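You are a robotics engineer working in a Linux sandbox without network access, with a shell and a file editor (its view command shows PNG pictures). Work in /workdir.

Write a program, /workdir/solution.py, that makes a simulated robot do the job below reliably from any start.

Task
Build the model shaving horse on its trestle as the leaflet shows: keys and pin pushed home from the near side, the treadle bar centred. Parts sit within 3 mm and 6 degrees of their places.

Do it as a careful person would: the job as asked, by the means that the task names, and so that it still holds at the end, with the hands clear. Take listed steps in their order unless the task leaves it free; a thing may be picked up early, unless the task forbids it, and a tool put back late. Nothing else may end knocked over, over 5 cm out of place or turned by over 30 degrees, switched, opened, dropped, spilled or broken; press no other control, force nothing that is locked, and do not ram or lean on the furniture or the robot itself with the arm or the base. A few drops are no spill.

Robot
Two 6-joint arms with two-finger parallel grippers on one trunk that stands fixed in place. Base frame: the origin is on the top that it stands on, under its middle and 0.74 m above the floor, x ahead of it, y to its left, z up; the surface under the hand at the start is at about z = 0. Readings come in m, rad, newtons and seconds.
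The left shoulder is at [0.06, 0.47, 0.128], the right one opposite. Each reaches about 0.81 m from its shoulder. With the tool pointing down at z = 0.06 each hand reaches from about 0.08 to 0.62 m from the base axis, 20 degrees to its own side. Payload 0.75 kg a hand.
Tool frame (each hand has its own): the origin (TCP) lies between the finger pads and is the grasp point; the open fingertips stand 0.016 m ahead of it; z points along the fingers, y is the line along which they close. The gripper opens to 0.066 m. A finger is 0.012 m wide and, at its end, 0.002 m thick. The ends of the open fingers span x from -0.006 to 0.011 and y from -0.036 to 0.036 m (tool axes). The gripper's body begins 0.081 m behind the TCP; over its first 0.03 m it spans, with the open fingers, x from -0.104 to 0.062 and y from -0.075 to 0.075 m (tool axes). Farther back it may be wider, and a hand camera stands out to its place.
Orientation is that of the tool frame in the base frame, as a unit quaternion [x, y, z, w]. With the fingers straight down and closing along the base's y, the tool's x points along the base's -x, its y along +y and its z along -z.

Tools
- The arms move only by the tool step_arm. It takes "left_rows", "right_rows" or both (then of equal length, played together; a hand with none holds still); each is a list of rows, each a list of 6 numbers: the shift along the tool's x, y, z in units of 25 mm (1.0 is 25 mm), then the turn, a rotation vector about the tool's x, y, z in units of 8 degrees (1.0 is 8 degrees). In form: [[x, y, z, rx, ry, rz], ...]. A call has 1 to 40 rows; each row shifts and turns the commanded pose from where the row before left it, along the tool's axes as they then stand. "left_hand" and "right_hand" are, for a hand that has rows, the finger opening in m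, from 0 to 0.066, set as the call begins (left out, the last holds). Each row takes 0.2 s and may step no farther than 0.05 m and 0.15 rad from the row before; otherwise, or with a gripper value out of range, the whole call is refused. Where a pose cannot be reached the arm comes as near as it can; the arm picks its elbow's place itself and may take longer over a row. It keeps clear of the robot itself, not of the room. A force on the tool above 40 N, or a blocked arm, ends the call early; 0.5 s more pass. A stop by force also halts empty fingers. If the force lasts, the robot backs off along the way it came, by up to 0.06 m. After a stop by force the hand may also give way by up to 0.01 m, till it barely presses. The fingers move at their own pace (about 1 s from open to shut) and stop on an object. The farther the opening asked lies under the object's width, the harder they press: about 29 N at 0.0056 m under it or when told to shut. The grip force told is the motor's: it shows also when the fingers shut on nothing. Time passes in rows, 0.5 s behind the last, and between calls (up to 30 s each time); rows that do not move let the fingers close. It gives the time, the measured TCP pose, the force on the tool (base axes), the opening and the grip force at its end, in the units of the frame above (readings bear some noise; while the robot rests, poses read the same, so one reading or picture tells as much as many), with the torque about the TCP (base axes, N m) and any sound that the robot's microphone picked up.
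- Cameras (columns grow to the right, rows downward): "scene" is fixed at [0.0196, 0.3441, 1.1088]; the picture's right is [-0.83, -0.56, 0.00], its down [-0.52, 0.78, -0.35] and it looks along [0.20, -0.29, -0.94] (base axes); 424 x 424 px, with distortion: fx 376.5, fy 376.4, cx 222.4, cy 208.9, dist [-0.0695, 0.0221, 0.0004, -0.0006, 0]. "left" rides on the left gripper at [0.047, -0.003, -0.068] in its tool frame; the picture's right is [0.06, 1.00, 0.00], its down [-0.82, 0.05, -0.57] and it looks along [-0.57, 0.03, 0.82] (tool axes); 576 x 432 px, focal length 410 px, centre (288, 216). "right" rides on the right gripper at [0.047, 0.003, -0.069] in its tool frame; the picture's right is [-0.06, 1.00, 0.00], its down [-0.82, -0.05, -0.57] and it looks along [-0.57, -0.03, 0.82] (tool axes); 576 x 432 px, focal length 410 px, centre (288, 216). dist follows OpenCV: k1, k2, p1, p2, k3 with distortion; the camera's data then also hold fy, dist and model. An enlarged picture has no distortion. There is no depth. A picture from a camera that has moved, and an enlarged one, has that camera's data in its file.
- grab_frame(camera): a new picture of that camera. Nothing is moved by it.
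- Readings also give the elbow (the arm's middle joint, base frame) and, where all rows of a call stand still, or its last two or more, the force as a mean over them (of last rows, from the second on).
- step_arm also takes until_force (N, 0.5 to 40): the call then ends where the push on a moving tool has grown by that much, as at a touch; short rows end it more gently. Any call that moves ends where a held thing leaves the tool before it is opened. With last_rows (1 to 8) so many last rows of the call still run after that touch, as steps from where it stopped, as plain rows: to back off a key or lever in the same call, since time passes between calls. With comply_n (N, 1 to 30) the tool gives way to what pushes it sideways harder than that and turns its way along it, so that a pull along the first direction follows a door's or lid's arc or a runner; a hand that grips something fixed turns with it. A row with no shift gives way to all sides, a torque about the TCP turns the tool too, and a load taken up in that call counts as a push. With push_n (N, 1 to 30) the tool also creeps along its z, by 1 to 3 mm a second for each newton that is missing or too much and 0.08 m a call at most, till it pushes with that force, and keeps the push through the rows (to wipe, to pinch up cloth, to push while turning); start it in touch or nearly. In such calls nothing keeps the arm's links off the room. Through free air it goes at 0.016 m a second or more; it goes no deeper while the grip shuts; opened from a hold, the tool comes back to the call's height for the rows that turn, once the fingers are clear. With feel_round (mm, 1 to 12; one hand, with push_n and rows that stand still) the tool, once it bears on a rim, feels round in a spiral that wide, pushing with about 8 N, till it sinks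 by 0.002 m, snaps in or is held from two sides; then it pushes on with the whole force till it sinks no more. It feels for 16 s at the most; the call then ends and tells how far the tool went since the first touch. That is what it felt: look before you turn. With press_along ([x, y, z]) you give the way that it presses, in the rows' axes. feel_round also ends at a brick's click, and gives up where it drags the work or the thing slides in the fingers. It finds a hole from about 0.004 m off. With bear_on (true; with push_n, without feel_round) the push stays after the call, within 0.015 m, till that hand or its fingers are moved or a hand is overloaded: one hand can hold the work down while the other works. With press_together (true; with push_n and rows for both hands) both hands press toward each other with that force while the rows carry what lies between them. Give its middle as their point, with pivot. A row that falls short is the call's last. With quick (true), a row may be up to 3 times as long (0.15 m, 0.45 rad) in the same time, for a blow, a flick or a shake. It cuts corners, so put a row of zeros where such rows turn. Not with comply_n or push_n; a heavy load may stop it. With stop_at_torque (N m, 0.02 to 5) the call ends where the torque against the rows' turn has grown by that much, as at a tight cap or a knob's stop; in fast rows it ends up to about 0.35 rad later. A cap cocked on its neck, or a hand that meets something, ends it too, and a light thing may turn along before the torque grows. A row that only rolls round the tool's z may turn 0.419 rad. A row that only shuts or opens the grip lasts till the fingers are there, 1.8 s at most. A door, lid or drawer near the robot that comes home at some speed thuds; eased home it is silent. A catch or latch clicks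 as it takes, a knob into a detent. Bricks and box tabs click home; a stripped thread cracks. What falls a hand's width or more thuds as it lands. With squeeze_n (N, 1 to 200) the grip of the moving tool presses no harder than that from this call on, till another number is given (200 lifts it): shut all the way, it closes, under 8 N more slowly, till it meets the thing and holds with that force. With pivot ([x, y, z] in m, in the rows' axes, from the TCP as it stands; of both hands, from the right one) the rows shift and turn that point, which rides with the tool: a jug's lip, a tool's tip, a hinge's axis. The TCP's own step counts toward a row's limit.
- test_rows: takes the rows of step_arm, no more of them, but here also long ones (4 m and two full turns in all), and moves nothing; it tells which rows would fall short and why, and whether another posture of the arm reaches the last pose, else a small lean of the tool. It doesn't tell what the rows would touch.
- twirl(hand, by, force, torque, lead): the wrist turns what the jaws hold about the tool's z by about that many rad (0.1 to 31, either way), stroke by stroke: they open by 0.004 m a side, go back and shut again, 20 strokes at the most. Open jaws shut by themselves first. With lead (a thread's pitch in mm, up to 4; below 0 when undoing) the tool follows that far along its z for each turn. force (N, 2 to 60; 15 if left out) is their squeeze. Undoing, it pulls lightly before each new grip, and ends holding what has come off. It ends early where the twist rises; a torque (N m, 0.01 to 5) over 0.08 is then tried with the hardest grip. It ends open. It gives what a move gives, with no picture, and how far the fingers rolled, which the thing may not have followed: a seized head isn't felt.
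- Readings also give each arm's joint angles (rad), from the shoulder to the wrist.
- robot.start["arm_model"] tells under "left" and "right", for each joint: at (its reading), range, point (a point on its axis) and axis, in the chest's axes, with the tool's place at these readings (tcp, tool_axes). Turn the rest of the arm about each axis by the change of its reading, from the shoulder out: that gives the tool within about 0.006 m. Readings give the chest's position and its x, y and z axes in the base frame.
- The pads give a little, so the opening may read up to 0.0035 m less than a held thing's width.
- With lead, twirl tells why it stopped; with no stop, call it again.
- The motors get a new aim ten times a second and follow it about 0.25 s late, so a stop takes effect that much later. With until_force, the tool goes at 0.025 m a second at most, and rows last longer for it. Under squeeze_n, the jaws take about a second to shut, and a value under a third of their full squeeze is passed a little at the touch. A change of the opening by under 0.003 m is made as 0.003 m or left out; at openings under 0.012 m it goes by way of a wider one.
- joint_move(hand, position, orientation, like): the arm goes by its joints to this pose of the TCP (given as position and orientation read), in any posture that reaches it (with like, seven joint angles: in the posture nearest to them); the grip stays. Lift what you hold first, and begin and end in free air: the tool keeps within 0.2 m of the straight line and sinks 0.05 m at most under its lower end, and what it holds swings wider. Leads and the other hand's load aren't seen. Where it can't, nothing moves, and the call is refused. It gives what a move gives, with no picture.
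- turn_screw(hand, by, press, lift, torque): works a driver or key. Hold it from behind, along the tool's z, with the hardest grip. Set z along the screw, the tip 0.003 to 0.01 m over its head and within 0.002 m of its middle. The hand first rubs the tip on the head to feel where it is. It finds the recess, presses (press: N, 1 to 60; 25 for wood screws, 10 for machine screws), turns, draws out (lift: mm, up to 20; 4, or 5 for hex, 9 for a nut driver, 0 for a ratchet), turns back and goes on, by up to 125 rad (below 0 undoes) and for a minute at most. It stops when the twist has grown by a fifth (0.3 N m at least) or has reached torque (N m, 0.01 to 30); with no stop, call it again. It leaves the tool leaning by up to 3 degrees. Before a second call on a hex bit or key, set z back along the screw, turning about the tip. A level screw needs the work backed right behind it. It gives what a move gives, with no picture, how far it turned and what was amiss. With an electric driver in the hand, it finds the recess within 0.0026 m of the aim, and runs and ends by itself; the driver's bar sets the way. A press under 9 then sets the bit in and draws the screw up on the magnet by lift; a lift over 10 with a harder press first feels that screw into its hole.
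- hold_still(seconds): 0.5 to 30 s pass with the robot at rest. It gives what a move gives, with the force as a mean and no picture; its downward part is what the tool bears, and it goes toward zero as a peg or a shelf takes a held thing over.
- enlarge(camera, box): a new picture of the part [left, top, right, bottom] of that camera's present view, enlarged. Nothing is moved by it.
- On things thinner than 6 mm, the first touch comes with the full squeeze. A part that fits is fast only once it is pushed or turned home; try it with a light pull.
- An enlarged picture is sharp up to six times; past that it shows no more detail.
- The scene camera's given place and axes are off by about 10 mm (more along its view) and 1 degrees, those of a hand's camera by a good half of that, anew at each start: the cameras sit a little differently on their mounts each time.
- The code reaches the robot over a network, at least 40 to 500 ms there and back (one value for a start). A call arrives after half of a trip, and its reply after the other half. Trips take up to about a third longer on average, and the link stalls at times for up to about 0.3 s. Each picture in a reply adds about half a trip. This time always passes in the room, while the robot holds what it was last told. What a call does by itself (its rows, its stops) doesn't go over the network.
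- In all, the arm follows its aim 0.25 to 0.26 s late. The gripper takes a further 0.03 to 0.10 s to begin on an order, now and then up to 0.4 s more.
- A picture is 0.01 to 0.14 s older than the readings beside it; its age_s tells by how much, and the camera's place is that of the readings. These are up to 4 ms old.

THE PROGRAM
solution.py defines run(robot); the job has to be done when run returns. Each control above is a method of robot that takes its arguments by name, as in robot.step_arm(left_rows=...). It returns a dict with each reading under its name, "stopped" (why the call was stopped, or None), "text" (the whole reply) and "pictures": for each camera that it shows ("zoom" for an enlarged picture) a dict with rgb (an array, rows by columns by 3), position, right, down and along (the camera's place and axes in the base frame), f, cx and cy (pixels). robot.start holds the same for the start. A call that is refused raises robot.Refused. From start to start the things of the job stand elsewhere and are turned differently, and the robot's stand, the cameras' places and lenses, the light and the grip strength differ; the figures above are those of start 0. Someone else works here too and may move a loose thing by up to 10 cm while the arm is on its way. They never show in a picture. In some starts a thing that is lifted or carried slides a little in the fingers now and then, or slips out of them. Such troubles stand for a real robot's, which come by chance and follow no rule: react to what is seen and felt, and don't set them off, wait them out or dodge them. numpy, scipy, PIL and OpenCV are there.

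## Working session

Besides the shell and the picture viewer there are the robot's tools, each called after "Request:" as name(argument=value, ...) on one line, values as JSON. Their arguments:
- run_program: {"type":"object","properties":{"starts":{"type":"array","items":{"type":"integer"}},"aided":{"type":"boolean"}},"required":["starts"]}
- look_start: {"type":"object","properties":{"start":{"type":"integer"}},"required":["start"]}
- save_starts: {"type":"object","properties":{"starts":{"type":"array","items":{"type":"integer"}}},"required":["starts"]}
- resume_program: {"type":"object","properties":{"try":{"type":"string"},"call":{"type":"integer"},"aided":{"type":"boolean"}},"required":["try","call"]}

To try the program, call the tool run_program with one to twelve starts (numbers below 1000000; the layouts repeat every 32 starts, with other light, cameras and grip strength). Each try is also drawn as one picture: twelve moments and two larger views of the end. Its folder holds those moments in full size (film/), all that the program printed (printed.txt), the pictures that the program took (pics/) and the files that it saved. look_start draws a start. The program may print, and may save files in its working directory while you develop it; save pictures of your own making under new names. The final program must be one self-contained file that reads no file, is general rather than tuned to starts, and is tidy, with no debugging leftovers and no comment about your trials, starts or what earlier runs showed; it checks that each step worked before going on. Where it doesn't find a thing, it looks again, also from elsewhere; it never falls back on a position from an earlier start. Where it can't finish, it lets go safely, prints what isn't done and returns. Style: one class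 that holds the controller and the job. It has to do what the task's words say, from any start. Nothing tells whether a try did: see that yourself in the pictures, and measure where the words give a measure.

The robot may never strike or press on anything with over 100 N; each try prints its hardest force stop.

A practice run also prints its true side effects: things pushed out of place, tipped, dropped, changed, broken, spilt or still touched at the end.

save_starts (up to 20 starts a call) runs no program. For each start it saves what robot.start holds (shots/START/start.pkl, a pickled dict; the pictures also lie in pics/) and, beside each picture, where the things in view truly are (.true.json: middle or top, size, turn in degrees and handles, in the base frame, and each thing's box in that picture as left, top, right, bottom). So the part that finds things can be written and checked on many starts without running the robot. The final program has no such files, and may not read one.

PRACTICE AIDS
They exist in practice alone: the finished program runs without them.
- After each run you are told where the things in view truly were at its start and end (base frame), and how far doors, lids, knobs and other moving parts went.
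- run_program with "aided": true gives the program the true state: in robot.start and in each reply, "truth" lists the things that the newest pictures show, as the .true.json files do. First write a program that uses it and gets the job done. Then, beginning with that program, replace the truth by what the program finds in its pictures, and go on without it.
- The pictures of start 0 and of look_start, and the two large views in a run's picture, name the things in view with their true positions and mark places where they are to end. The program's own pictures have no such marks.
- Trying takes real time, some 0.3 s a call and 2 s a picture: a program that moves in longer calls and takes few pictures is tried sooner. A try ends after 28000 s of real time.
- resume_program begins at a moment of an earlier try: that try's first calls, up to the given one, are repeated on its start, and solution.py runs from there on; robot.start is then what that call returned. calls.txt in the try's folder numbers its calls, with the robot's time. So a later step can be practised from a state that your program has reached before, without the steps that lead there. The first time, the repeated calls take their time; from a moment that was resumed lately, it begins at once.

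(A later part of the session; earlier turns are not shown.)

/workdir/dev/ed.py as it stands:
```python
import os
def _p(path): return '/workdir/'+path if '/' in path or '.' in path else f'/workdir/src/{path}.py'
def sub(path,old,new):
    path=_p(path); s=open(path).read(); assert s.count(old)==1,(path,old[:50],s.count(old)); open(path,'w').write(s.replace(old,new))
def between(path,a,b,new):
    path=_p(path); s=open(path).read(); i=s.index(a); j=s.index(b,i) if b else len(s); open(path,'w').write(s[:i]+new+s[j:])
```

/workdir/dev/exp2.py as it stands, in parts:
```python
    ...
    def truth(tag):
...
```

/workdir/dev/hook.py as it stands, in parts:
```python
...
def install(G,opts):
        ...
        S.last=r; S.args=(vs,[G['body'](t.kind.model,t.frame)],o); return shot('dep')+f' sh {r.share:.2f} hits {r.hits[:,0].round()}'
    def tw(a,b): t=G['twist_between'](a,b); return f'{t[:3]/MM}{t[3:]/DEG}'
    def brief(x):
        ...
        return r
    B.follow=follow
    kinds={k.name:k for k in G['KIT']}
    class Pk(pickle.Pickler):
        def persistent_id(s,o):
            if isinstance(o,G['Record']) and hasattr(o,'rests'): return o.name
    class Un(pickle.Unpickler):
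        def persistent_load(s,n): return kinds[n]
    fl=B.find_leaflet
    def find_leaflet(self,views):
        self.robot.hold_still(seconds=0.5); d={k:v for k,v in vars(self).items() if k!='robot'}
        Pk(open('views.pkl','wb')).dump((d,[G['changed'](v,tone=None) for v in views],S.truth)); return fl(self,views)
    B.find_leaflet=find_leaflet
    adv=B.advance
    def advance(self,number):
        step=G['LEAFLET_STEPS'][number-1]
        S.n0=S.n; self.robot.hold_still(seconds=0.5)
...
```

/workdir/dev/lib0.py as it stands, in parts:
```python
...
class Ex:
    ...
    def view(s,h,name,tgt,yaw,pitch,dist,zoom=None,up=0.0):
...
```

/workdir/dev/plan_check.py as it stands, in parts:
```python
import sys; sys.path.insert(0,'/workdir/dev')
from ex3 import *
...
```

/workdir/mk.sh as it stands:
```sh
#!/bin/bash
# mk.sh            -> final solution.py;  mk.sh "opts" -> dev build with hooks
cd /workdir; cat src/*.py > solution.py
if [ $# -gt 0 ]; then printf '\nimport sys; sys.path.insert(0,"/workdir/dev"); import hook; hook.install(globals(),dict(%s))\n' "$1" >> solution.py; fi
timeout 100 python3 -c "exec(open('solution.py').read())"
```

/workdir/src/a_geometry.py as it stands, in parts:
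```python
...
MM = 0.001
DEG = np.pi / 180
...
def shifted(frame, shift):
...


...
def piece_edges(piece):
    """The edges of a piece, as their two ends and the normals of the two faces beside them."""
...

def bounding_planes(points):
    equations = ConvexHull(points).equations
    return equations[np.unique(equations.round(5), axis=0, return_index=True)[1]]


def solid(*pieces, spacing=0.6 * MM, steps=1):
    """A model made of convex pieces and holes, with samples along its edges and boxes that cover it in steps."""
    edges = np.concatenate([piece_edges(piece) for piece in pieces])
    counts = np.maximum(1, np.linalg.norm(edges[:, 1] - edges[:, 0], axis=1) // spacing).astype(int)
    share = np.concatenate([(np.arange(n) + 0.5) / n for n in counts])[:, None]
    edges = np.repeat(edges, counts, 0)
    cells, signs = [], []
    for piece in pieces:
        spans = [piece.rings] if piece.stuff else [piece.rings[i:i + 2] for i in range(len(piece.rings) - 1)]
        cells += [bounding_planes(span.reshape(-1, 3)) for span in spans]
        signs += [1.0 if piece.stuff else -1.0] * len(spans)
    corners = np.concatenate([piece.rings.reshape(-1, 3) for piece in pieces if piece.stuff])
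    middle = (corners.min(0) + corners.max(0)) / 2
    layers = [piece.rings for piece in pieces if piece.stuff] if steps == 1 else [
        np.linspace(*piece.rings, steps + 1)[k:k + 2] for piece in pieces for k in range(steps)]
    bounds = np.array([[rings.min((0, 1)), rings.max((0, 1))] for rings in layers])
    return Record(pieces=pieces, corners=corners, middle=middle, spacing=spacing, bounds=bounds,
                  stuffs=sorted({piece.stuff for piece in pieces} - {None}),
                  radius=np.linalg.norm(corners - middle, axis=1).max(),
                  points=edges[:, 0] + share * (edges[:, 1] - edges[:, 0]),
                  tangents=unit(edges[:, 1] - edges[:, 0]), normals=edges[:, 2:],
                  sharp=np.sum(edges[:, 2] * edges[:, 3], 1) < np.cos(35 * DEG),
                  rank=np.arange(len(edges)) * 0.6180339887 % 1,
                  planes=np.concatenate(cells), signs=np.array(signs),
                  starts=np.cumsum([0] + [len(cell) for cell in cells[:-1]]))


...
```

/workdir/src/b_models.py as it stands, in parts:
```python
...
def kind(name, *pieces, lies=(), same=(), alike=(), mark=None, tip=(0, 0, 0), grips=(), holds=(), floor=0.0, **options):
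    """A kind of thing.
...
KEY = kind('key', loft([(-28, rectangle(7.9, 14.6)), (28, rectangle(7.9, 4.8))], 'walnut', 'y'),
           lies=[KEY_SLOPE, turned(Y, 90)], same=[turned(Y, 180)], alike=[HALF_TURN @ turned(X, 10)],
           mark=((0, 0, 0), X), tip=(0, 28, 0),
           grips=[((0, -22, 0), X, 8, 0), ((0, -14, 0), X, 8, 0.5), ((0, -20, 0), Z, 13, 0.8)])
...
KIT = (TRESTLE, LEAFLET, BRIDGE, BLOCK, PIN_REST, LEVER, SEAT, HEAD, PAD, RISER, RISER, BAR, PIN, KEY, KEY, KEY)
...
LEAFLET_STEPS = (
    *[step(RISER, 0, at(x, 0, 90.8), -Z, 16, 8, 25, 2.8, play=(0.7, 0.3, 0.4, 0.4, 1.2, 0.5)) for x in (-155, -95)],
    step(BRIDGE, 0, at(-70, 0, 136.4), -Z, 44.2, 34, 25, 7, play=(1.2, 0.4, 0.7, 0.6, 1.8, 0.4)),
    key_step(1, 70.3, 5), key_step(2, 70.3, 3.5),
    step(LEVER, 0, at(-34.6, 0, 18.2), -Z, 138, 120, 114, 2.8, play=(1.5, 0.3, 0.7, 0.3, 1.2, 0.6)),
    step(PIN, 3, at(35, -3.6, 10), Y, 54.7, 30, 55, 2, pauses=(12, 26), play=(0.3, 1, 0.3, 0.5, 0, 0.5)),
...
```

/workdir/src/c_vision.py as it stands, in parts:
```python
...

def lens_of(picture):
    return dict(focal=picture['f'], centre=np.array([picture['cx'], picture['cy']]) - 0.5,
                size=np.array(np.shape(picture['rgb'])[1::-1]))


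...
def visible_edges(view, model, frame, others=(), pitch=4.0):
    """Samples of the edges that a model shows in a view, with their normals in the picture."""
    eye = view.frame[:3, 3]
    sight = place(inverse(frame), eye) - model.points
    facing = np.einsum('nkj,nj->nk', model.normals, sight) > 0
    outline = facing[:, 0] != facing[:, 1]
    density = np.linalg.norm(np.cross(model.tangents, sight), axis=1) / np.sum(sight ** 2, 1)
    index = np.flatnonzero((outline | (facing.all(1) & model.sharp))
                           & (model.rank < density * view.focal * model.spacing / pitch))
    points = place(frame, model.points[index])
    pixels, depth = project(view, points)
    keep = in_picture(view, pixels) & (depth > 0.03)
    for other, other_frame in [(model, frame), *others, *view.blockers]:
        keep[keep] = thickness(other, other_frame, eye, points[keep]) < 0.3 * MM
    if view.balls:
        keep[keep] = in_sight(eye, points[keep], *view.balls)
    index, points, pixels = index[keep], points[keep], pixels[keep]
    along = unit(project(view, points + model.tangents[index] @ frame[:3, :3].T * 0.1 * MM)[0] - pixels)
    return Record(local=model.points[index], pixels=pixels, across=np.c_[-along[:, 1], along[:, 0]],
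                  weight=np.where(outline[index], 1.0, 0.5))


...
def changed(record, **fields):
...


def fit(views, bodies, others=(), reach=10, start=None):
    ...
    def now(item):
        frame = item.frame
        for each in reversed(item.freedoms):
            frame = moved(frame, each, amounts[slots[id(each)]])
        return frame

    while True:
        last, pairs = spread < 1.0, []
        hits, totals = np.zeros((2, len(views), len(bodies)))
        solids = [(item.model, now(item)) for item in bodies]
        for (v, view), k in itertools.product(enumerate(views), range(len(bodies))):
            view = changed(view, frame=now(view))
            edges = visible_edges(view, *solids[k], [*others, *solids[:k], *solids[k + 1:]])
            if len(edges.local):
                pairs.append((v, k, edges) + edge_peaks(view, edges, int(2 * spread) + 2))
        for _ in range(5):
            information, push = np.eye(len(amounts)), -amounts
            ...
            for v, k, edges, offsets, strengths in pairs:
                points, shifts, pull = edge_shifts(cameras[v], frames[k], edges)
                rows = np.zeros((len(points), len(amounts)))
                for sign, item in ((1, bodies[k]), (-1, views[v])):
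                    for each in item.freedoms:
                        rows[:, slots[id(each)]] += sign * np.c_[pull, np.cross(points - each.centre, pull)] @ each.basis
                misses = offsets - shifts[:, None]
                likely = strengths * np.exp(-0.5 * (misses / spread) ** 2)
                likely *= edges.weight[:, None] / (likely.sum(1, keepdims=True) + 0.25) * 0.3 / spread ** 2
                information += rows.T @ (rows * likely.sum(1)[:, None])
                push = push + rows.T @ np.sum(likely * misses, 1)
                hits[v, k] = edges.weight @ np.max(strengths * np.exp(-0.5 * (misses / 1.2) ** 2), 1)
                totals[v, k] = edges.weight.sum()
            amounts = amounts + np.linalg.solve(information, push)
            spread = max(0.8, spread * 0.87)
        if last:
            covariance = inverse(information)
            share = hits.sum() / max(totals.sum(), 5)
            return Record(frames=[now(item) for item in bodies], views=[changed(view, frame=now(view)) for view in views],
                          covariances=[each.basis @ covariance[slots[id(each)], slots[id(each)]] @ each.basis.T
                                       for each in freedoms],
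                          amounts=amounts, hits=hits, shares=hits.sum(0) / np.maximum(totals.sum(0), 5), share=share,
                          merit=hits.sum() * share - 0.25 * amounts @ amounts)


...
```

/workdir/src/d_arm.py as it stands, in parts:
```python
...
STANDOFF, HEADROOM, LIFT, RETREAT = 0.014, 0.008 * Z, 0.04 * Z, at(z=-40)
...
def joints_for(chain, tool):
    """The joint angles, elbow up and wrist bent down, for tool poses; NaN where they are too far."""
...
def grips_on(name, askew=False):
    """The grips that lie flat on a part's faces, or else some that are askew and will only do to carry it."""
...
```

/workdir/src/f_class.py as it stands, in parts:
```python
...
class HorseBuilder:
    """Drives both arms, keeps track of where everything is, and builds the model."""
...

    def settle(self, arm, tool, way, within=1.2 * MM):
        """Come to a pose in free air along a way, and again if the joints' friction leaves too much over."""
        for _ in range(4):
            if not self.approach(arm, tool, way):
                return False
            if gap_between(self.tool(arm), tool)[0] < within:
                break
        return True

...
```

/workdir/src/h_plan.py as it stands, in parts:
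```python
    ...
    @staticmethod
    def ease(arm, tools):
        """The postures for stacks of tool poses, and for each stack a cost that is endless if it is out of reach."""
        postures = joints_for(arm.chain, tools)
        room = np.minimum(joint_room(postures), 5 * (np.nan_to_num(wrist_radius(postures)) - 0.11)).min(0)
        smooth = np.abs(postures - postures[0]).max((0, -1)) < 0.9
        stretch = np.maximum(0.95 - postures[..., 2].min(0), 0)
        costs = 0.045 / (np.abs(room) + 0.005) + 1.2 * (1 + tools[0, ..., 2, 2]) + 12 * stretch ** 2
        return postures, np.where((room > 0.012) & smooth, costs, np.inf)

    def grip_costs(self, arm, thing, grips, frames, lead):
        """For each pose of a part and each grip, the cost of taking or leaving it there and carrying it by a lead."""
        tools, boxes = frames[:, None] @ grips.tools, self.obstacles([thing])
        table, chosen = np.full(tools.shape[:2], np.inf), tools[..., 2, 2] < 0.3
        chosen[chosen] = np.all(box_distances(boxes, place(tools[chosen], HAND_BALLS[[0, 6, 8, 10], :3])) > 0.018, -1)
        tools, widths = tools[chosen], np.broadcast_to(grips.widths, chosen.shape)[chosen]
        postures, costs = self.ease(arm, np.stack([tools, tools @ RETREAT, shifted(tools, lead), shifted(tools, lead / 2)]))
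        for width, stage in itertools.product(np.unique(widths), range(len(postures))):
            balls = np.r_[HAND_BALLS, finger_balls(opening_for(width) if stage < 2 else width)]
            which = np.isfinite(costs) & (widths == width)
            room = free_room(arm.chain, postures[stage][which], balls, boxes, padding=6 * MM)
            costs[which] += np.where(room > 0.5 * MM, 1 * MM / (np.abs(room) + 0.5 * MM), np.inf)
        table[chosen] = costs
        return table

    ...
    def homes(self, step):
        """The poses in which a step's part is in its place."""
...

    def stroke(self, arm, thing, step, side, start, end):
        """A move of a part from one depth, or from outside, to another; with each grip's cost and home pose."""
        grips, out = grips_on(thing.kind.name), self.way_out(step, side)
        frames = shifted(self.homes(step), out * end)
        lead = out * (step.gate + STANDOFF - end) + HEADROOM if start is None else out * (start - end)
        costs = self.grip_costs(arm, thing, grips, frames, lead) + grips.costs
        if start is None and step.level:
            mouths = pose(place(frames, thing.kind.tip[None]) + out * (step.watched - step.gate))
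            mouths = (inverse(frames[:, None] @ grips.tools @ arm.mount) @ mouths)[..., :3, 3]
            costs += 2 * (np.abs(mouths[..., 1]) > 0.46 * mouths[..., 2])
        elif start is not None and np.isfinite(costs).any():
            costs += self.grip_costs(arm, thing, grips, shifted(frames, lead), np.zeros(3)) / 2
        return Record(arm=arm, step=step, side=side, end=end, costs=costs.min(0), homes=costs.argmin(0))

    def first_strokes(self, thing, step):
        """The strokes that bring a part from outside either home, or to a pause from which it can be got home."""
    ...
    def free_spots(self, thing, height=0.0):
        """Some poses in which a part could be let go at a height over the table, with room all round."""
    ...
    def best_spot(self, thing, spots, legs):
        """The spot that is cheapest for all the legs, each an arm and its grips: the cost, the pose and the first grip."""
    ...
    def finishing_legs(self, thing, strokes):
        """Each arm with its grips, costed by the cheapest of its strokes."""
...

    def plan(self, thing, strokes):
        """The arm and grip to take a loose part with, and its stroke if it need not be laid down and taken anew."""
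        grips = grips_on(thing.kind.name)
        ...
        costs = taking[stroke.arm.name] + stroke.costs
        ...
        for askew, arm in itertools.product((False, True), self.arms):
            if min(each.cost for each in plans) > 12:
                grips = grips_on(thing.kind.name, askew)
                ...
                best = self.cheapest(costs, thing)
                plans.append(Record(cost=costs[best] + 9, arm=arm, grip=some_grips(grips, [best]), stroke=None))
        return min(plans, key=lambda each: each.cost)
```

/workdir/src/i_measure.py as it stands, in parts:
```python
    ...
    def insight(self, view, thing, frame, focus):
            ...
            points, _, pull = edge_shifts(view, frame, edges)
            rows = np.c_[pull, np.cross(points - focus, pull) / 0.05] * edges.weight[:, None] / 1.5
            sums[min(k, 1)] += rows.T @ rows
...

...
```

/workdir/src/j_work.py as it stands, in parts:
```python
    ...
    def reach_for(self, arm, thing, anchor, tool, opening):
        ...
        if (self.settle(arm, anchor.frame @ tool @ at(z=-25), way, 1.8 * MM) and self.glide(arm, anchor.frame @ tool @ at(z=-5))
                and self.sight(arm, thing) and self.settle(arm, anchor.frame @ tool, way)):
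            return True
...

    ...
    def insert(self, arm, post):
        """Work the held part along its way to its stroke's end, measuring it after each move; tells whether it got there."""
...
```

```bash
cd /workdir && rm -rf /tmp/src_033 && cp -r src /tmp/src_033 && python3 - <<'E'
import sys; sys.path.insert(0,'dev')
from ed import *
sub('a_geometry','''    edges = np.concatenate([piece_edges(piece) for piece in pieces])
    counts''','''    edges = np.concatenate([piece_edges(piece) for piece in pieces])
    lines = np.cumsum(np.concatenate([line_starts(piece) for piece in pieces]))
    counts''')
sub('a_geometry','''def bounding_planes(points):''','''def line_starts(piece):
    """Which of a piece's edges begin a new line; a round outline is one line."""
    rings, corners = piece.rings.shape[:2]
    return np.r_[np.tile((np.arange(corners) == 0) | (corners < 10), rings), np.ones((rings - 1) * corners)].astype(int)


def bounding_planes(points):''')
sub('a_geometry','rank=np.arange(len(edges)) * 0.6180339887 % 1,','rank=np.arange(len(edges)) * 0.6180339887 % 1, lines=np.repeat(lines, counts),')
sub('c_vision','''    """Samples of the edges that a model shows in a view, with their normals in the picture."""''',
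'''    """Samples of the edges that a model shows in a view, with their normals in the picture.

    The samples of one line share its error, so the more there are, the less say each has.
    """''')
sub('c_vision','''    return Record(local=model.points[index], pixels=pixels, across=np.c_[-along[:, 1], along[:, 0]],
                  weight=np.where(outline[index], 1.0, 0.5))''','''    weight, lines = np.where(outline[index], 1.0, 0.5), model.lines[index]
    shared = np.bincount(lines)[lines] * (EDGE_BIAS[0] ** 2 + (EDGE_BIAS[1] * view.focal / depth[keep]) ** 2)
    return Record(local=model.points[index], pixels=pixels, across=np.c_[-along[:, 1], along[:, 0]],
                  weight=weight, say=weight / (1 + shared * pitch / 8))''')
sub('c_vision','''def lens_of(picture):''','''EDGE_BIAS = (0.3, 0.1 * MM)


def lens_of(picture):''')
sub('c_vision','likely *= edges.weight[:, None] /','likely *= edges.say[:, None] /')
sub('c_vision','''                hits[v, k] = edges.weight @ np.max(strengths * np.exp(-0.5 * (misses / 1.2) ** 2), 1)
                totals[v, k] = edges.weight.sum()
''','''                found = np.max(strengths * np.exp(-0.5 * (misses / 1.2) ** 2), 1)
                hits[v, k], totals[v, k] = edges.weight @ found, edges.weight.sum()
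                votes[v, k] = np.sqrt(edges.weight * edges.say) @ found
''')
sub('c_vision','hits, totals = np.zeros((2, len(views), len(bodies)))','hits, totals, votes = np.zeros((3, len(views), len(bodies)))')
sub('c_vision','merit=hits.sum() * share - 0.25 * amounts @ amounts)','merit=1.6 * votes.sum() * share - 0.25 * amounts @ amounts)')
sub('i_measure','* edges.weight[:, None] / 1.5','* np.sqrt(edges.weight * edges.say)[:, None] / 1.5')
# plan
sub('h_plan','def ease(arm, tools):','def ease(arm, tools, care=1):')
sub('h_plan','+ 12 * stretch ** 2','+ 3 * care * stretch ** 2')
sub('h_plan','def grip_costs(self, arm, thing, grips, frames, lead):','def grip_costs(self, arm, thing, grips, frames, lead, care=1):')
sub('h_plan','shifted(tools, lead), shifted(tools, lead / 2)]))','shifted(tools, lead), shifted(tools, lead / 2)]), care)')
sub('h_plan','costs = self.grip_costs(arm, thing, grips, frames, lead) + grips.costs','costs = self.grip_costs(arm, thing, grips, frames, lead, 4) + grips.costs')
sub('h_plan','if min(each.cost for each in plans) > 12:','if min(each.cost for each in plans) > 22:')
sub('h_plan','cost=costs[best] + 9,','cost=costs[best] + 16,')
# gentle last approach
sub('f_class','def settle(self, arm, tool, way, within=1.2 * MM):','def settle(self, arm, tool, way, within=1.2 * MM, tries=4):')
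sub('f_class','''        for _ in range(4):
            if not self.approach''','''        for _ in range(tries):
            if not self.approach''')
sub('j_work','and self.settle(arm, anchor.frame @ tool, way)):','and self.settle(arm, anchor.frame @ tool, way, tries=2)):')
# hook: corpus + truth comparison
sub('dev/hook.py','''    fl=B.find_leaflet''','''    def dump(name):
        f=getattr(B,name)
        def g(self,*a):
            strip=lambda x: G['changed'](x,tone=None) if hasattr(x,'tone') else [strip(y) for y in x] if isinstance(x,list) else x
            os.makedirs('cor',exist_ok=True)
            Pk(open(f'cor/{S.n:04d}_{name}.pkl','wb')).dump(({k:v for k,v in vars(self).items() if k!='robot'},[strip(x) for x in a],S.truth))
            return f(self,*a)
        setattr(B,name,g)
    if opts.get('cor'): dump('measure'); dump('locate')
    fl=B.find_leaflet''')
sub('dev/hook.py','''ang {K@G["twist_between"](w,t.frame)[3:]/DEG}\'''','''ang {K@G["twist_between"](w,t.frame)[3:]/DEG}{versus(s,t,S.truth,G)}\'''')
sub('dev/hook.py','''def install(G,opts):''','''def error(s,t,truth,G):
    d=truth['things'] if isinstance(truth,dict) else truth
    T=[x for x in d if x['name']=='model trestle']
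    if not T: return None
    a=np.radians(T[0]['yaw']); R=np.array([[np.cos(a),np.sin(a),0],[-np.sin(a),np.cos(a),0],[0,0,1]]); c=np.array(T[0]['centre'])*[1,1,0]
    est=G['place'](G['inverse'](s.trestle.frame)@t.frame,t.kind.model.middle)
    if abs((G['yaw_of'](s.trestle.frame)-a+np.pi)%(2*np.pi)-np.pi)>1.5: R=R*np.array([[-1],[-1],[1]])
    e=min((est-R@(np.array(x['centre'])-c) for x in d if t.kind.name.split()[-1] in x['name']),key=np.linalg.norm,default=None)
    return None if e is None else e*1000
def versus(s,t,truth,G):
    e=error(s,t,truth,G); return '' if e is None else f' ERR {e}'
def install(G,opts):''')
E
./mk.sh "cor=1,fails=4,tmax=2700" && python3 -c "
import pickle
d=pickle.load(open('runs/033_start98/truth83.pkl','rb')); print([t['name'] for t in d])"
```

```text
['model trestle', 'cherry riser', 'cherry riser', 'slotted bridge', 'maple lever', 'walnut horse head', 'brass pivot pin', 'walnut treadle bar', 'tapered walnut key', 'tapered walnut key', 'tapered walnut key', 'cherry seat board', 'green leather seat pad', 'pin rest', 'slotted block', 'paint carton']
```

Request:
run_program(starts=[96,98,101,104], aided=true)

```text
start 96: the program ran to its end; ended at 1515 s after 841 calls; force stops 0; side effects: none; picture: runs/034_start96/film.png
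truly, at the start (base frame, m): model trestle middle [0.34, 0.033, 0.064], turned -94.0 degrees; cherry riser middle [0.429, 0.502, 0.045], turned 5.0 degrees; cherry riser middle [0.548, 0.142, 0.045], turned 131.0 degrees; slotted bridge middle [0.318, 0.433, 0.01], turned -103.0 degrees; maple lever middle [0.513, 0.342, 0.105], turned -88.0 degrees; walnut horse head middle [0.377, -0.287, 0.011], turned -72.0 degrees; brass pivot pin middle [0.195, -0.229, 0.016], turned -81.0 degrees; walnut treadle bar middle [0.204, -0.27, 0.016], turned -81.0 degrees; tapered walnut key middle [0.211, -0.312, 0.017], turned -81.0 degrees; tapered walnut key middle [0.217, -0.353, 0.017], turned -81.0 degrees; tapered walnut key middle [0.464, -0.316, 0.005], turned 96.0 degrees; cherry seat board middle [0.342, -0.429, 0.007], turned -8.0 degrees; green leather seat pad middle [0.086, 0.279, 0.008], turned 148.0 degrees; pin rest middle [0.211, -0.312, 0.007], turned -81.0 degrees; slotted block middle [0.51, 0.402, 0.012], turned -88.0 degrees; leaflet middle [0.641, -0.135, 0.133], turned -92.0 degrees
truly, at the end (base frame, m): model trestle middle [0.34, 0.033, 0.064], turned -94.0 degrees; cherry riser middle [0.351, 0.186, 0.137], turned -94.0 degrees; cherry riser middle [0.347, 0.126, 0.137], turned -94.0 degrees; slotted bridge middle [0.346, 0.101, 0.146], turned -94.0 degrees; maple lever middle [0.513, 0.342, 0.105], turned -88.0 degrees; walnut horse head middle [0.377, -0.287, 0.011], turned -72.0 degrees; brass pivot pin middle [0.195, -0.229, 0.016], turned -81.0 degrees; walnut treadle bar middle [0.204, -0.27, 0.016], turned -81.0 degrees; tapered walnut key middle [0.211, -0.312, 0.017], turned -81.0 degrees; tapered walnut key middle [0.217, -0.353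, 0.017], turned -81.0 degrees; tapered walnut key middle [0.447, -0.447, 0.005], turned 100.0 degrees; cherry seat board middle [0.342, -0.429, 0.007], turned -8.0 degrees; green leather seat pad middle [0.086, 0.279, 0.008], turned 148.0 degrees; pin rest middle [0.211, -0.312, 0.007], turned -81.0 degrees; slotted block middle [0.51, 0.402, 0.012], turned -88.0 degrees; paint carton middle [0.319, -0.655, 0.01], turned -86.0 degrees
truly, parts that move: tan card box left front ear turns from 90 (shut) to 0 (open) degrees: -0 at the start, -0 to -0 on the way, -0 at the end; tan card box inner wall turns from 90 (shut) to 0 (open) degrees: -0 at the start, -0 to -0 on the way, -0 at the end
Not in place: key, key, lever, pin, treadle bar, head, key, seat, pad.

start 98: the program ran to its end; ended at 4778 s after 2300 calls; force stops 2, the hardest at 44 N; side effects: sh pad is still touched; picture: runs/034_start98/film.png
truly, at the start (base frame, m): model trestle middle [0.367, 0.035, 0.064], turned -90.0 degrees; cherry riser middle [0.551, 0.147, 0.045], turned -36.0 degrees; cherry riser middle [0.403, 0.314, 0.045], turned 166.0 degrees; slotted bridge middle [0.285, 0.381, 0.01], turned -62.0 degrees; maple lever middle [0.482, 0.32, 0.105], turned -81.0 degrees; walnut horse head middle [0.46, -0.232, 0.011], turned -105.0 degrees; brass pivot pin middle [0.344, -0.215, 0.016], turned -89.0 degrees; walnut treadle bar middle [0.347, -0.257, 0.016], turned -89.0 degrees; tapered walnut key middle [0.156, -0.291, 0.005], turned -89.0 degrees; tapered walnut key middle [0.438, -0.419, 0.005], turned -27.0 degrees; tapered walnut key middle [0.267, -0.422, 0.005], turned 145.0 degrees; cherry seat board middle [0.44, -0.337, 0.007], turned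 100.0 degrees; green leather seat pad middle [0.182, 0.106, 0.008], turned -140.0 degrees; pin rest middle [0.348, -0.299, 0.007], turned -89.0 degrees; leaflet middle [0.635, -0.128, 0.133], turned -90.0 degrees; slotted block middle [0.473, 0.379, 0.012], turned -81.0 degrees
truly, at the end (base frame, m): model trestle middle [0.367, 0.035, 0.064], turned -90.0 degrees; cherry riser middle [0.367, 0.19, 0.136], turned -90.0 degrees; cherry riser middle [0.367, 0.13, 0.136], turned -90.0 degrees; slotted bridge middle [0.367, 0.105, 0.147], turned -90.0 degrees; maple lever middle [0.367, 0.069, 0.116], turned -90.0 degrees; walnut horse head middle [0.367, 0.057, 0.178], turned -90.0 degrees; brass pivot pin middle [0.362, 0.069, 0.146], turned -89.0 degrees; walnut treadle bar middle [0.367, 0.069, 0.044], turned 90.0 degrees; tapered walnut key middle [0.367, 0.069, 0.194], turned -90.0 degrees; tapered walnut key middle [0.357, 0.189, 0.164], turned -89.0 degrees; tapered walnut key middle [0.365, 0.129, 0.162], turned -90.0 degrees; cherry seat board middle [0.367, -0.095, 0.114], turned 90.0 degrees; green leather seat pad middle [0.326, -0.382, 0.321], turned -70.0 degrees; pin rest middle [0.348, -0.3, 0.007], turned -89.0 degrees; slotted block middle [0.473, 0.379, 0.012], turned -82.0 degrees; paint carton middle [0.319, -0.655, 0.01], turned -86.0 degrees
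truly, parts that move: tan card box left front ear turns from 90 (shut) to 0 (open) degrees: -0 at the start, -0 to -0 on the way, -0 at the end; tan card box front wall turns from 90 (shut) to 0 (open) degrees: -0 at the start, -0 to -0 on the way, -0 at the end; tan card box inner wall turns from 90 (shut) to 0 (open) degrees: -0 at the start, -0 to -0 on the way, -0 at the end; tan card box right front ear turns from 90 (shut) to 0 (open) degrees: -0 at the start, -0 to -0 on the way, -0 at the end

start 101: the program ran to its end; ended at 1404 s after 721 calls; force stops 0; side effects: none; picture: runs/034_start101/film.png
truly, at the start (base frame, m): model trestle middle [0.317, -0.015, 0.064], turned -90.0 degrees; cherry riser middle [0.549, 0.055, 0.045], turned -26.0 degrees; cherry riser middle [0.497, 0.246, 0.045], turned 174.0 degrees; slotted bridge middle [0.287, 0.33, 0.01], turned -90.0 degrees; maple lever middle [0.362, 0.304, 0.105], turned -93.0 degrees; walnut horse head middle [0.164, -0.207, 0.011], turned 74.0 degrees; brass pivot pin middle [0.279, -0.271, 0.016], turned -90.0 degrees; walnut treadle bar middle [0.282, -0.313, 0.016], turned -90.0 degrees; tapered walnut key middle [0.126, -0.301, 0.005], turned 113.0 degrees; tapered walnut key middle [0.409, -0.307, 0.005], turned 78.0 degrees; tapered walnut key middle [0.207, -0.421, 0.005], turned 177.0 degrees; cherry seat board middle [0.419, -0.441, 0.007], turned 23.0 degrees; green leather seat pad middle [0.069, 0.192, 0.008], turned -84.0 degrees; pin rest middle [0.282, -0.355, 0.007], turned -90.0 degrees; leaflet middle [0.585, -0.201, 0.133], turned -90.0 degrees; slotted block middle [0.365, 0.364, 0.012], turned -93.0 degrees
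truly, at the end (base frame, m): model trestle middle [0.317, -0.015, 0.064], turned -90.0 degrees; cherry riser middle [0.317, 0.079, 0.136], turned -90.0 degrees; cherry riser middle [0.317, 0.139, 0.136], turned -90.0 degrees; slotted bridge middle [0.317, 0.054, 0.146], turned -90.0 degrees; maple lever middle [0.395, 0.3, 0.105], turned -76.0 degrees; walnut horse head middle [0.164, -0.207, 0.011], turned 74.0 degrees; brass pivot pin middle [0.279, -0.271, 0.016], turned -90.0 degrees; walnut treadle bar middle [0.282, -0.313, 0.016], turned -90.0 degrees; tapered walnut key middle [0.126, -0.301, 0.005], turned 113.0 degrees; tapered walnut key middle [0.413, -0.257, 0.005], turned 27.0 degrees; tapered walnut key middle [0.207, -0.421, 0.005], turned 177.0 degrees; cherry seat board middle [0.419, -0.441, 0.007], turned 23.0 degrees; green leather seat pad middle [0.069, 0.192, 0.008], turned -84.0 degrees; slotted block middle [0.381, 0.358, 0.012], turned -76.0 degrees; pin rest middle [0.282, -0.355, 0.007], turned -90.0 degrees; leaflet middle [0.585, -0.201, 0.133], turned -90.0 degrees
Not in place: key, key, lever, pin, treadle bar, head, key, seat, pad.

start 104: the program ran to its end; ended at 1665 s after 925 calls; force stops 0; side effects: none; picture: runs/034_start104/film.png
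truly, at the start (base frame, m): model trestle middle [0.319, 0.04, 0.064], turned -90.0 degrees; cherry riser middle [0.427, 0.194, 0.045], turned 172.0 degrees; cherry riser middle [0.553, 0.452, 0.045], turned -40.0 degrees; slotted bridge middle [0.355, 0.4, 0.01], turned -82.0 degrees; maple lever middle [0.5, 0.246, 0.105], turned -100.0 degrees; walnut horse head middle [0.126, 0.028, 0.011], turned 163.0 degrees; brass pivot pin middle [0.292, -0.222, 0.016], turned -92.0 degrees; walnut treadle bar middle [0.294, -0.264, 0.016], turned -92.0 degrees; tapered walnut key middle [0.191, -0.324, 0.005], turned 98.0 degrees; tapered walnut key middle [0.292, -0.348, 0.017], turned -92.0 degrees; tapered walnut key middle [0.358, -0.428, 0.005], turned -138.0 degrees; cherry seat board middle [0.387, -0.33, 0.007], turned -101.0 degrees; green leather seat pad middle [0.165, 0.333, 0.008], turned -156.0 degrees; leaflet middle [0.556, -0.205, 0.133], turned -90.0 degrees; slotted block middle [0.511, 0.306, 0.012], turned -100.0 degrees; pin rest middle [0.293, -0.306, 0.007], turned -92.0 degrees
truly, at the end (base frame, m): model trestle middle [0.319, 0.04, 0.064], turned -90.0 degrees; cherry riser middle [0.32, 0.133, 0.137], turned -91.0 degrees; cherry riser middle [0.32, 0.193, 0.137], turned -90.0 degrees; slotted bridge middle [0.32, 0.108, 0.146], turned -90.0 degrees; maple lever middle [0.5, 0.246, 0.105], turned -100.0 degrees; walnut horse head middle [0.126, 0.028, 0.011], turned 163.0 degrees; brass pivot pin middle [0.292, -0.222, 0.016], turned -92.0 degrees; walnut treadle bar middle [0.294, -0.264, 0.016], turned -92.0 degrees; tapered walnut key middle [0.191, -0.324, 0.005], turned 98.0 degrees; tapered walnut key middle [0.292, -0.348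, 0.017], turned -92.0 degrees; tapered walnut key middle [0.432, -0.48, 0.005], turned 1.0 degrees; cherry seat board middle [0.387, -0.33, 0.007], turned -101.0 degrees; green leather seat pad middle [0.165, 0.333, 0.008], turned -156.0 degrees; pin rest middle [0.293, -0.306, 0.007], turned -92.0 degrees; leaflet middle [0.556, -0.205, 0.133], turned -90.0 degrees; slotted block middle [0.511, 0.306, 0.012], turned -100.0 degrees
truly, parts that move: tan card box left front ear turns from 90 (shut) to 0 (open) degrees: -0 at the start, -0 to -0 on the way, -0 at the end
Not in place: key, key, lever, pin, treadle bar, head, key, seat, pad.
```

```bash
cd /workdir && for s in 96 101 104; do echo == $s; ./lg 034_start$s 0 9999 'checkpoint|plan |STOP|< pick|put_down|squeeze' | awk '/checkpoint.*key/{f=1} f' | head -24; done; echo; ./lg 034_start98 0 9999 'checkpoint|STOP|check ' | cut -c1-90
```

```text
== 96
490 === checkpoint 490 key
490 plan key:loose@[46.3 -31.7 0.5] R cost 16.9 at [0. -23.4 10.4] z [0. 0. -1.] w 8 relay 
490 plan key:loose@[3.8 -37.3 0.3] NONE 
496 plan key:loose@[46.4 -31.7 0.5] R cost 17.0 at [0. -22. 10.5] z [-0.1 0. -1.] w 8 relay 
511 squeeze gap 7.3 
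513 < pick (14s)
513 > put_down R
523 < put_down (9s)
524 === checkpoint 524 key
524 plan key:loose@[42.1 -48. 0.5] R cost 16.9 at [0. -23.4 10.4] z [0. -0. -1.] w 8 relay 
524 plan key:loose@[3.8 -37.3 0.3] NONE 
530 plan key:loose@[42.1 -48. 0.5] R cost 16.9 at [0. -22. 10.5] z [-0.1 0. -1.] w 8 relay 
541 squeeze gap 7.3 
543 < pick (11s)
543 > put_down R
553 < put_down (9s)
554 === checkpoint 554 key
554 plan key:loose@[46.5 -45.4 0.5] R cost 16.9 at [0. -23.4 10.4] z [0. -0. -1.] w 8 relay 
554 plan key:loose@[3.8 -37.3 0.3] NONE 
557 plan key:loose@[46.6 -45.4 0.5] R cost 17.3 at [-0.1 -13.5 15.7] z [0.2 -0. -1.] w 8 relay 
568 squeeze gap 7.0 
570 < pick (12s)
570 > put_down R
580 < put_down (12s)
== 101
357 === checkpoint 357 key
357 plan key:loose@[21. -42.1 0.5] R cost 18.1 at [-1.4 -20.1 19.4] z [-0.1 -0.4 -0.9] w 9 relay 
357 plan key:loose@[41.1 -30.5 0.5] R cost 16.9 at [0. -23.4 10.4] z [-0. 0. -1.] w 8 relay 
357 plan key:loose@[12.7 -30.1 0.4] R cost 17.1 at [0. -23.4 10.4] z [-0. -0. -1.] w 8 relay 
363 plan key:loose@[41.1 -30.5 0.5] R cost 16.9 at [0. -22. 10.5] z [0.1 -0. -1.] w 8 relay 
378 squeeze gap 7.1 
380 < pick (14s)
380 > put_down R
390 < put_down (11s)
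391 === checkpoint 391 key
391 plan key:loose@[21. -42.1 0.5] R cost 18.1 at [-1.4 -20.1 19.4] z [-0.1 -0.4 -0.9] w 9 relay 
391 plan key:loose@[41.5 -27.9 0.5] R cost 16.9 at [0. -23.4 10.4] z [0. 0. -1.] w 8 relay 
391 plan key:loose@[12.7 -30.1 0.4] R cost 17.1 at [0. -23.4 10.4] z [-0. -0. -1.] w 8 relay 
394 plan key:loose@[41.5 -27.8 0.5] R cost 16.9 at [0. -23.4 10.4] z [0. 0. -1.] w 8 relay 
407 squeeze gap 7.7 
409 < pick (10s)
409 > put_down R
419 < put_down (11s)
420 === checkpoint 420 key
420 plan key:loose@[21. -42.1 0.5] R cost 18.1 at [-1.4 -20.1 19.4] z [-0.1 -0.4 -0.9] w 9 relay 
420 plan key:loose@[41.2 -32.8 0.5] R cost 16.9 at [0. -23.4 10.4] z [-0. 0. -1.] w 8 relay 
420 plan key:loose@[12.7 -30.1 0.4] R cost 17.1 at [0. -23.4 10.4] z [-0. -0. -1.] w 8 relay 
423 plan key:loose@[41.2 -32.8 0.5] R cost 16.9 at [0. -23.4 10.4] z [-0. 0. -1.] w 8 relay 
438 squeeze gap 6.8 
== 104
583 === checkpoint 583 key
583 plan key:loose@[19.5 -32.5 0.5] R cost 17.5 at [-0.1 -13.5 15.7] z [0.1 0. -1.] w 8 relay 
583 plan key:loose@[36.4 -43. 0.5] R cost 16.9 at [0. -23.4 10.4] z [0. -0. -1.] w 8 relay 
583 plan key:loose@[29.7 -34.9 1.6] R cost 17.2 at [0. -23.7 12.9] z [0. 0. -1.] w 8 relay 
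586 plan key:loose@[36.3 -43. 0.5] R cost 16.9 at [0. -23.4 10.4] z [0. -0. -1.] w 8 relay 
599 squeeze gap 7.0 
601 < pick (12s)
601 > put_down R
612 < put_down (15s)
613 === checkpoint 613 key
613 plan key:loose@[19.5 -32.5 0.5] R cost 17.5 at [-0.1 -13.5 15.7] z [0.1 0. -1.] w 8 relay 
613 plan key:loose@[39.3 -22.4 0.5] R cost 16.9 at [0. -23.4 10.4] z [-0. 0. -1.] w 8 relay 
613 plan key:loose@[29.7 -34.9 1.6] R cost 17.2 at [0. -23.7 12.9] z [0. 0. -1.] w 8 relay 
616 plan key:loose@[39.3 -22.4 0.5] R cost 16.9 at [0. -23.4 10.4] z [-0. 0. -1.] w 8 relay 
627 squeeze gap 7.0 
629 < pick (11s)
629 > put_down R
639 < put_down (11s)
640 === checkpoint 640 key
640 plan key:loose@[19.5 -32.5 0.5] R cost 17.5 at [-0.1 -13.5 15.7] z [0.1 0. -1.] w 8 relay 
640 plan key:loose@[44.7 -46.9 0.5] R cost 16.9 at [0. -23.4 10.4] z [-0. 0. -1.] w 8 relay 
640 plan key:loose@[29.7 -34.9 1.6] R cost 17.2 at [0. -23.7 12.9] z [0. 0. -1.] w 8 relay 
643 plan key:loose@[44.7 -46.9 0.5] R cost 16.9 at [0. -23.4 10.4] z [-0. 0. -1.] w 8 relay 
656 squeeze gap 7.0 

83 === checkpoint 83 riser
155 check riser:built@[36.8 19.5 9.1] depth 0.6 
156 === checkpoint 156 riser
225 check riser:built@[36.9 13.5 9.1] depth 0.4 
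226 === checkpoint 226 bridge
309 check bridge:built@[37. 10.9 13.6] depth 2.2 
310 === checkpoint 310 key
339 === checkpoint 339 key
411 check key:started@[37. 19.5 16.2] depth 0.9 
412 === checkpoint 412 key
432 check key:built@[37. 19.5 16.1] depth 0.6 
433 === checkpoint 433 key
466 === checkpoint 466 key
542 check key:started@[36.8 13.3 16.2] depth 1.4 
543 === checkpoint 543 key
563 check key:built@[36.9 13.4 16.1] depth 0.5 
564 === checkpoint 564 lever
762 check lever:started@[36.9 7.1 1.2] depth -6.4 
763 === checkpoint 763 lever
796 check lever:built@[36.9 7.3 1.7] depth -1.0 
797 === checkpoint 797 pin
873 check pin:built@[36.7 7.3 14.6] depth -0.4 
874 === checkpoint 874 treadle bar
973 check treadle bar:started@[33.1 7.4 4.1] depth 38.6 
974 === checkpoint 974 treadle bar
1023 check treadle bar:started@[36.7 7.1 4.4] depth 2.1 
1024 === checkpoint 1024 treadle bar
1050 check treadle bar:built@[36.9 7.1 4.3] depth -0.3 
1051 === checkpoint 1051 head
1928 check head:built@[36.6 5.7 16.8] depth 0.1 
1939 === checkpoint 1939 key
1945 === checkpoint 1945 key
2002 STOP stopped in row 2 (right hand): the force on the tool passed its limit at 40 N (t
2016 === checkpoint 2016 key
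2030 STOP stopped in row 2 (right hand): the force on the tool passed its limit at 44 N (t
2044 === checkpoint 2044 key
2071 === checkpoint 2071 key
2134 check key:started@[37.1 7.5 19.4] depth 0.2 
2135 === checkpoint 2135 key
2159 check key:built@[37.1 7.3 19.4] depth 1.0 
2160 === checkpoint 2160 seat
2271 check seat:built@[37.4 -9.1 10.7] depth 0.5 
2272 === checkpoint 2272 pad
```

```bash
cd /workdir && cat dev/core.py; cat > dev/st.py <<'E'
"""Offline helpers: load the current code and a saved state."""
import sys,glob,pickle,os
os.environ['OMP_NUM_THREADS']='1'
import numpy as np
G={}
exec(''.join(open(f).read() for f in sorted(glob.glob(os.environ.get('SRC','/workdir/src')+'/*.py'))),G)
globals().update({k:v for k,v in G.items() if not k.startswith('__')})
cv2.setNumThreads(1)
np.set_printoptions(precision=2,suppress=True,linewidth=180)
kinds={k.name:k for k in KIT}
class Un(pickle.Unpickler):
    def persistent_load(s,n): return kinds[n]
def load(p): return Un(open(p,'rb')).load()
def make(d,run):
    e=HorseBuilder.__new__(HorseBuilder); vars(e).update(d); e.robot=Record(start=startof(run))
    for t,st in zip(e.parts[1:],LEAFLET_STEPS):
        if t is not None and getattr(t,'stroke',None): t.stroke.step=st
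    return e
_s={}
def startof(run):
    if run not in _s: _s[run]=pickle.load(open(f'/workdir/runs/{run}/start.pkl','rb'))
    return _s[run]
def state(run,n): return make(load(f'/workdir/runs/{run}/state{n}.pkl'),run)
def toned(v):
    if v.tone is None: v.tone=cv2.GaussianBlur(np.sqrt(v.rgb.astype(np.float32)+8),(0,0),0.7)
    return v
E
cat > /tmp/a.py <<'E'
import sys; sys.path.insert(0,'/workdir/dev')
from st import *
for run,n in (('034_start101',357),('034_start104',583),('034_start98',310)):
    e=state(run,n); step=LEAFLET_STEPS[3]
    keys=[t for t in e.things if t.kind is KEY]
    S=e.first_strokes(keys[0],step); g=grips_on('key')
    print(run,e.trestle.frame[:3,3])
    for s in S:
        o=np.argsort(s.costs)[:4]; print(s.arm.name,np.isfinite(s.costs).sum(),s.costs[o])
        for k in o[:3]:
            if np.isfinite(s.costs[k]):
                T=e.homes(step)[s.homes[k]]@g.tools[k]; print('   ',g.tools[k][:3,3]*1000,T[:3,2],g.widths[k],joints_for(s.arm.chain,T))
    t=keys[1]; spots=e.free_spots(t)
    for arm in e.arms:
        tk=e.grip_costs(arm,t,g,t.frame[None],LIFT)[0]
        for leg in e.finishing_legs(t,S):
            print(arm.name,leg[0].name,tk.min(),e.best_spot(t,spots,[(arm,changed(g,costs=tk+g.costs)),leg])[0])
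E
timeout 300 python3 /tmp/a.py
```

```text
import glob,pickle,json,sys,time
_src=''.join(open(f).read() for f in sorted(glob.glob('/workdir/src/*.py')))
exec(compile(_src,'solution_all','exec'))
open('/tmp/solution_all','w').write(_src)
np.set_printoptions(precision=4,suppress=True,linewidth=200)
from PIL import Image
def overlay(view,items,scale=1,pitch=2.5,crop=None):
    im=cv2.resize(view.rgb,None,fx=scale,fy=scale,interpolation=cv2.INTER_CUBIC) if scale!=1 else view.rgb.copy()
    for i,(m,f) in enumerate(items):
        e=visible_edges(view,m,f,[x for j,x in enumerate(items) if j!=i],pitch=pitch)
        for p,w in zip(e.pixels,e.weight):
            q=np.round((p+0.5)*scale-0.5).astype(int)
            im[q[1],q[0]]=(0,255,255) if w==1 else (255,0,255)
            if scale>1: im[q[1]:q[1]+2,q[0]:q[0]+2]=im[q[1],q[0]]
    return im
def mont(ims,cols,path='/tmp/m.png',names=None):
    w=max(i.shape[1] for i in ims); h=max(i.shape[0] for i in ims)
    W=np.zeros((h*((len(ims)+cols-1)//cols),w*cols,3),np.uint8)
    for k,i in enumerate(ims):
        i=np.ascontiguousarray(i)
        if names: cv2.putText(i,str(names[k]),(3,14),cv2.FONT_HERSHEY_SIMPLEX,0.45,(255,255,0),1)
        W[(k//cols)*h:(k//cols)*h+i.shape[0],(k%cols)*w:(k%cols)*w+i.shape[1]]=i
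    Image.fromarray(W).save(path)
def shots(run):
    return {s['name']:s for s in pickle.load(open(glob.glob(f'/workdir/runs/{run}*/shots.pkl')[0],'rb'))}
def plot(series,w=300,h=240,title='',line=False):
    """series: list of (x,y,colour)"""
    im=np.full((h,w,3),255,np.uint8)
    xs=np.concatenate([np.ravel(s[0]) for s in series]); ys=np.concatenate([np.ravel(s[1]) for s in series])
    x0,x1,y0,y1=xs.min(),xs.max()+1e-9,ys.min(),ys.max()+1e-9
    f=lambda x,y:(int(40+(x-x0)/(x1-x0)*(w-50)),int(h-20-(y-y0)/(y1-y0)*(h-40)))
    if y0<0<y1: cv2.line(im,f(x0,0),f(x1,0),(200,200,200))
    if x0<0<x1: cv2.line(im,f(0,y0),f(0,y1),(200,200,200))
    for x,y,c in series:
        P=[f(a,b) for a,b in zip(x,y)]
        for p in P: cv2.circle(im,p,2,c,-1)
        if line:
            for p,q in zip(P,P[1:]): cv2.line(im,p,q,c)
    for t,p in ((f'{y1:.3g}',(0,24)),(f'{y0:.3g}',(0,h-20)),(f'{x0:.3g}',(35,h-5)),(f'{x1:.3g}',(w-45,h-5)),(title,(60,12))): cv2.putText(im,t,p,0,0.38,(0,0,0))
    return im
034_start101 [ 0.32 -0.01  0.  ]
left 0 [inf inf inf inf]
right 0 [inf inf inf inf]
left left inf inf
left right inf inf
right left 0.3799302888503616 inf
right right 0.3799302888503616 inf
034_start104 [0.32 0.04 0.  ]
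left 0 [inf inf inf inf]
right 0 [inf inf inf inf]
left left inf inf
left right inf inf
right left 0.37087728381953694 inf
right right 0.37087728381953694 inf
034_start98 [0.37 0.04 0.  ]
left 4 [2.19 2.19 4.24 4.24]
    [  0.   -29.91  10.31] [ 0.54 -0.   -0.84] 0.008 [ 1.01 -0.07  1.93 -0.56  1.    1.28]
    [  0.   -29.91 -10.31] [ 0.54 -0.   -0.84] 0.008 [ 1.01 -0.07  1.93 -0.56  1.    1.28]
    [  0.   -29.91 -10.31] [ 0.54 -0.   -0.84] 0.008 [ 1.04 -0.06  1.94 -0.58  1.02 -1.82]
right 0 [inf inf inf inf]
left left inf inf
left right inf inf
right left 0.3799255214082371 4.776020229703095
right right 0.3799255214082371 inf
```

```bash
cd /workdir && W=175 ./lg 034_start98 1051 1200 'plan|look_on|depth|A #|STOP|wiggle|insert|glide|squeeze|grip' | head -90
```

```text
1057 plan head:loose@[46.7 -22.8 -0.] R cost 1.7 at [0.9 0. 15.9] z [0.2 0.7 -0.7] w 48 side 1 end 0 
1063 glide R by [2.8 15.2 -14.2] left [0.4 -0.2 -0.9][-0. -0.1 0.] 
1068 squeeze gap 46.9 
1069 glide R by [0. 0. 40.] left [2.2 0.7 0.2][0.4 -0.2 -0.] 
1070 fit_grip sh 0.78 gap 46.9 [-0.3 -0. 0.4][0.2 -0.1 0.2]#225 
1074 look_on spread 1.59 eyes [11. 11. 6.9] [-16.2 16.2 1.2] (8s)
1077 > insert R
1083 depth 65.8 off [-0.2 0.6 -0.] ang [-0.1 0.4 0.1] ERR [0.2 0.3 0.6] 
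1098 depth 51.2 off [0.7 2.1 0.] ang [0.5 -0.1 0.9] ERR [0.6 3. -0.8] 
1113 depth 54.2 off [-0.2 -0.4 -0.] ang [1.5 0.2 -0.3] ERR [-0.4 4.2 0.] 
1128 depth 50.4 off [0. -3. -0.] ang [-2.3 1.1 -0.9] ERR [0.1 3. -0.] 
1135 depth 49.7 off [1.2 -0.3 0.1] ang [0. 0.7 -0.6] ERR [-1.8 3.3 -1.2] 
1148 depth 50.4 off [0.3 -2.5 0.] ang [-0.5 -0.5 0.7] ERR [-1.4 3.6 -0.6] 
1156 depth 48.3 off [0.9 -1.5 0.] ang [-0.1 0.4 -0.5] ERR [-1. 3.3 -2.6] 
1170 depth 56.8 off [-0.4 -1. -0.] ang [0.4 0.1 0.2] ERR [-1.3 3.8 0.5] 
1185 depth 50.4 off [1.3 -1.8 0.1] ang [0.6 0.4 -0.4] ERR [-1.1 2.6 0.4] 
1198 depth 54.1 off [0.1 -0.7 0.] ang [-0.6 0. 1.3] ERR [-0.8 3.5 1.1] 
```

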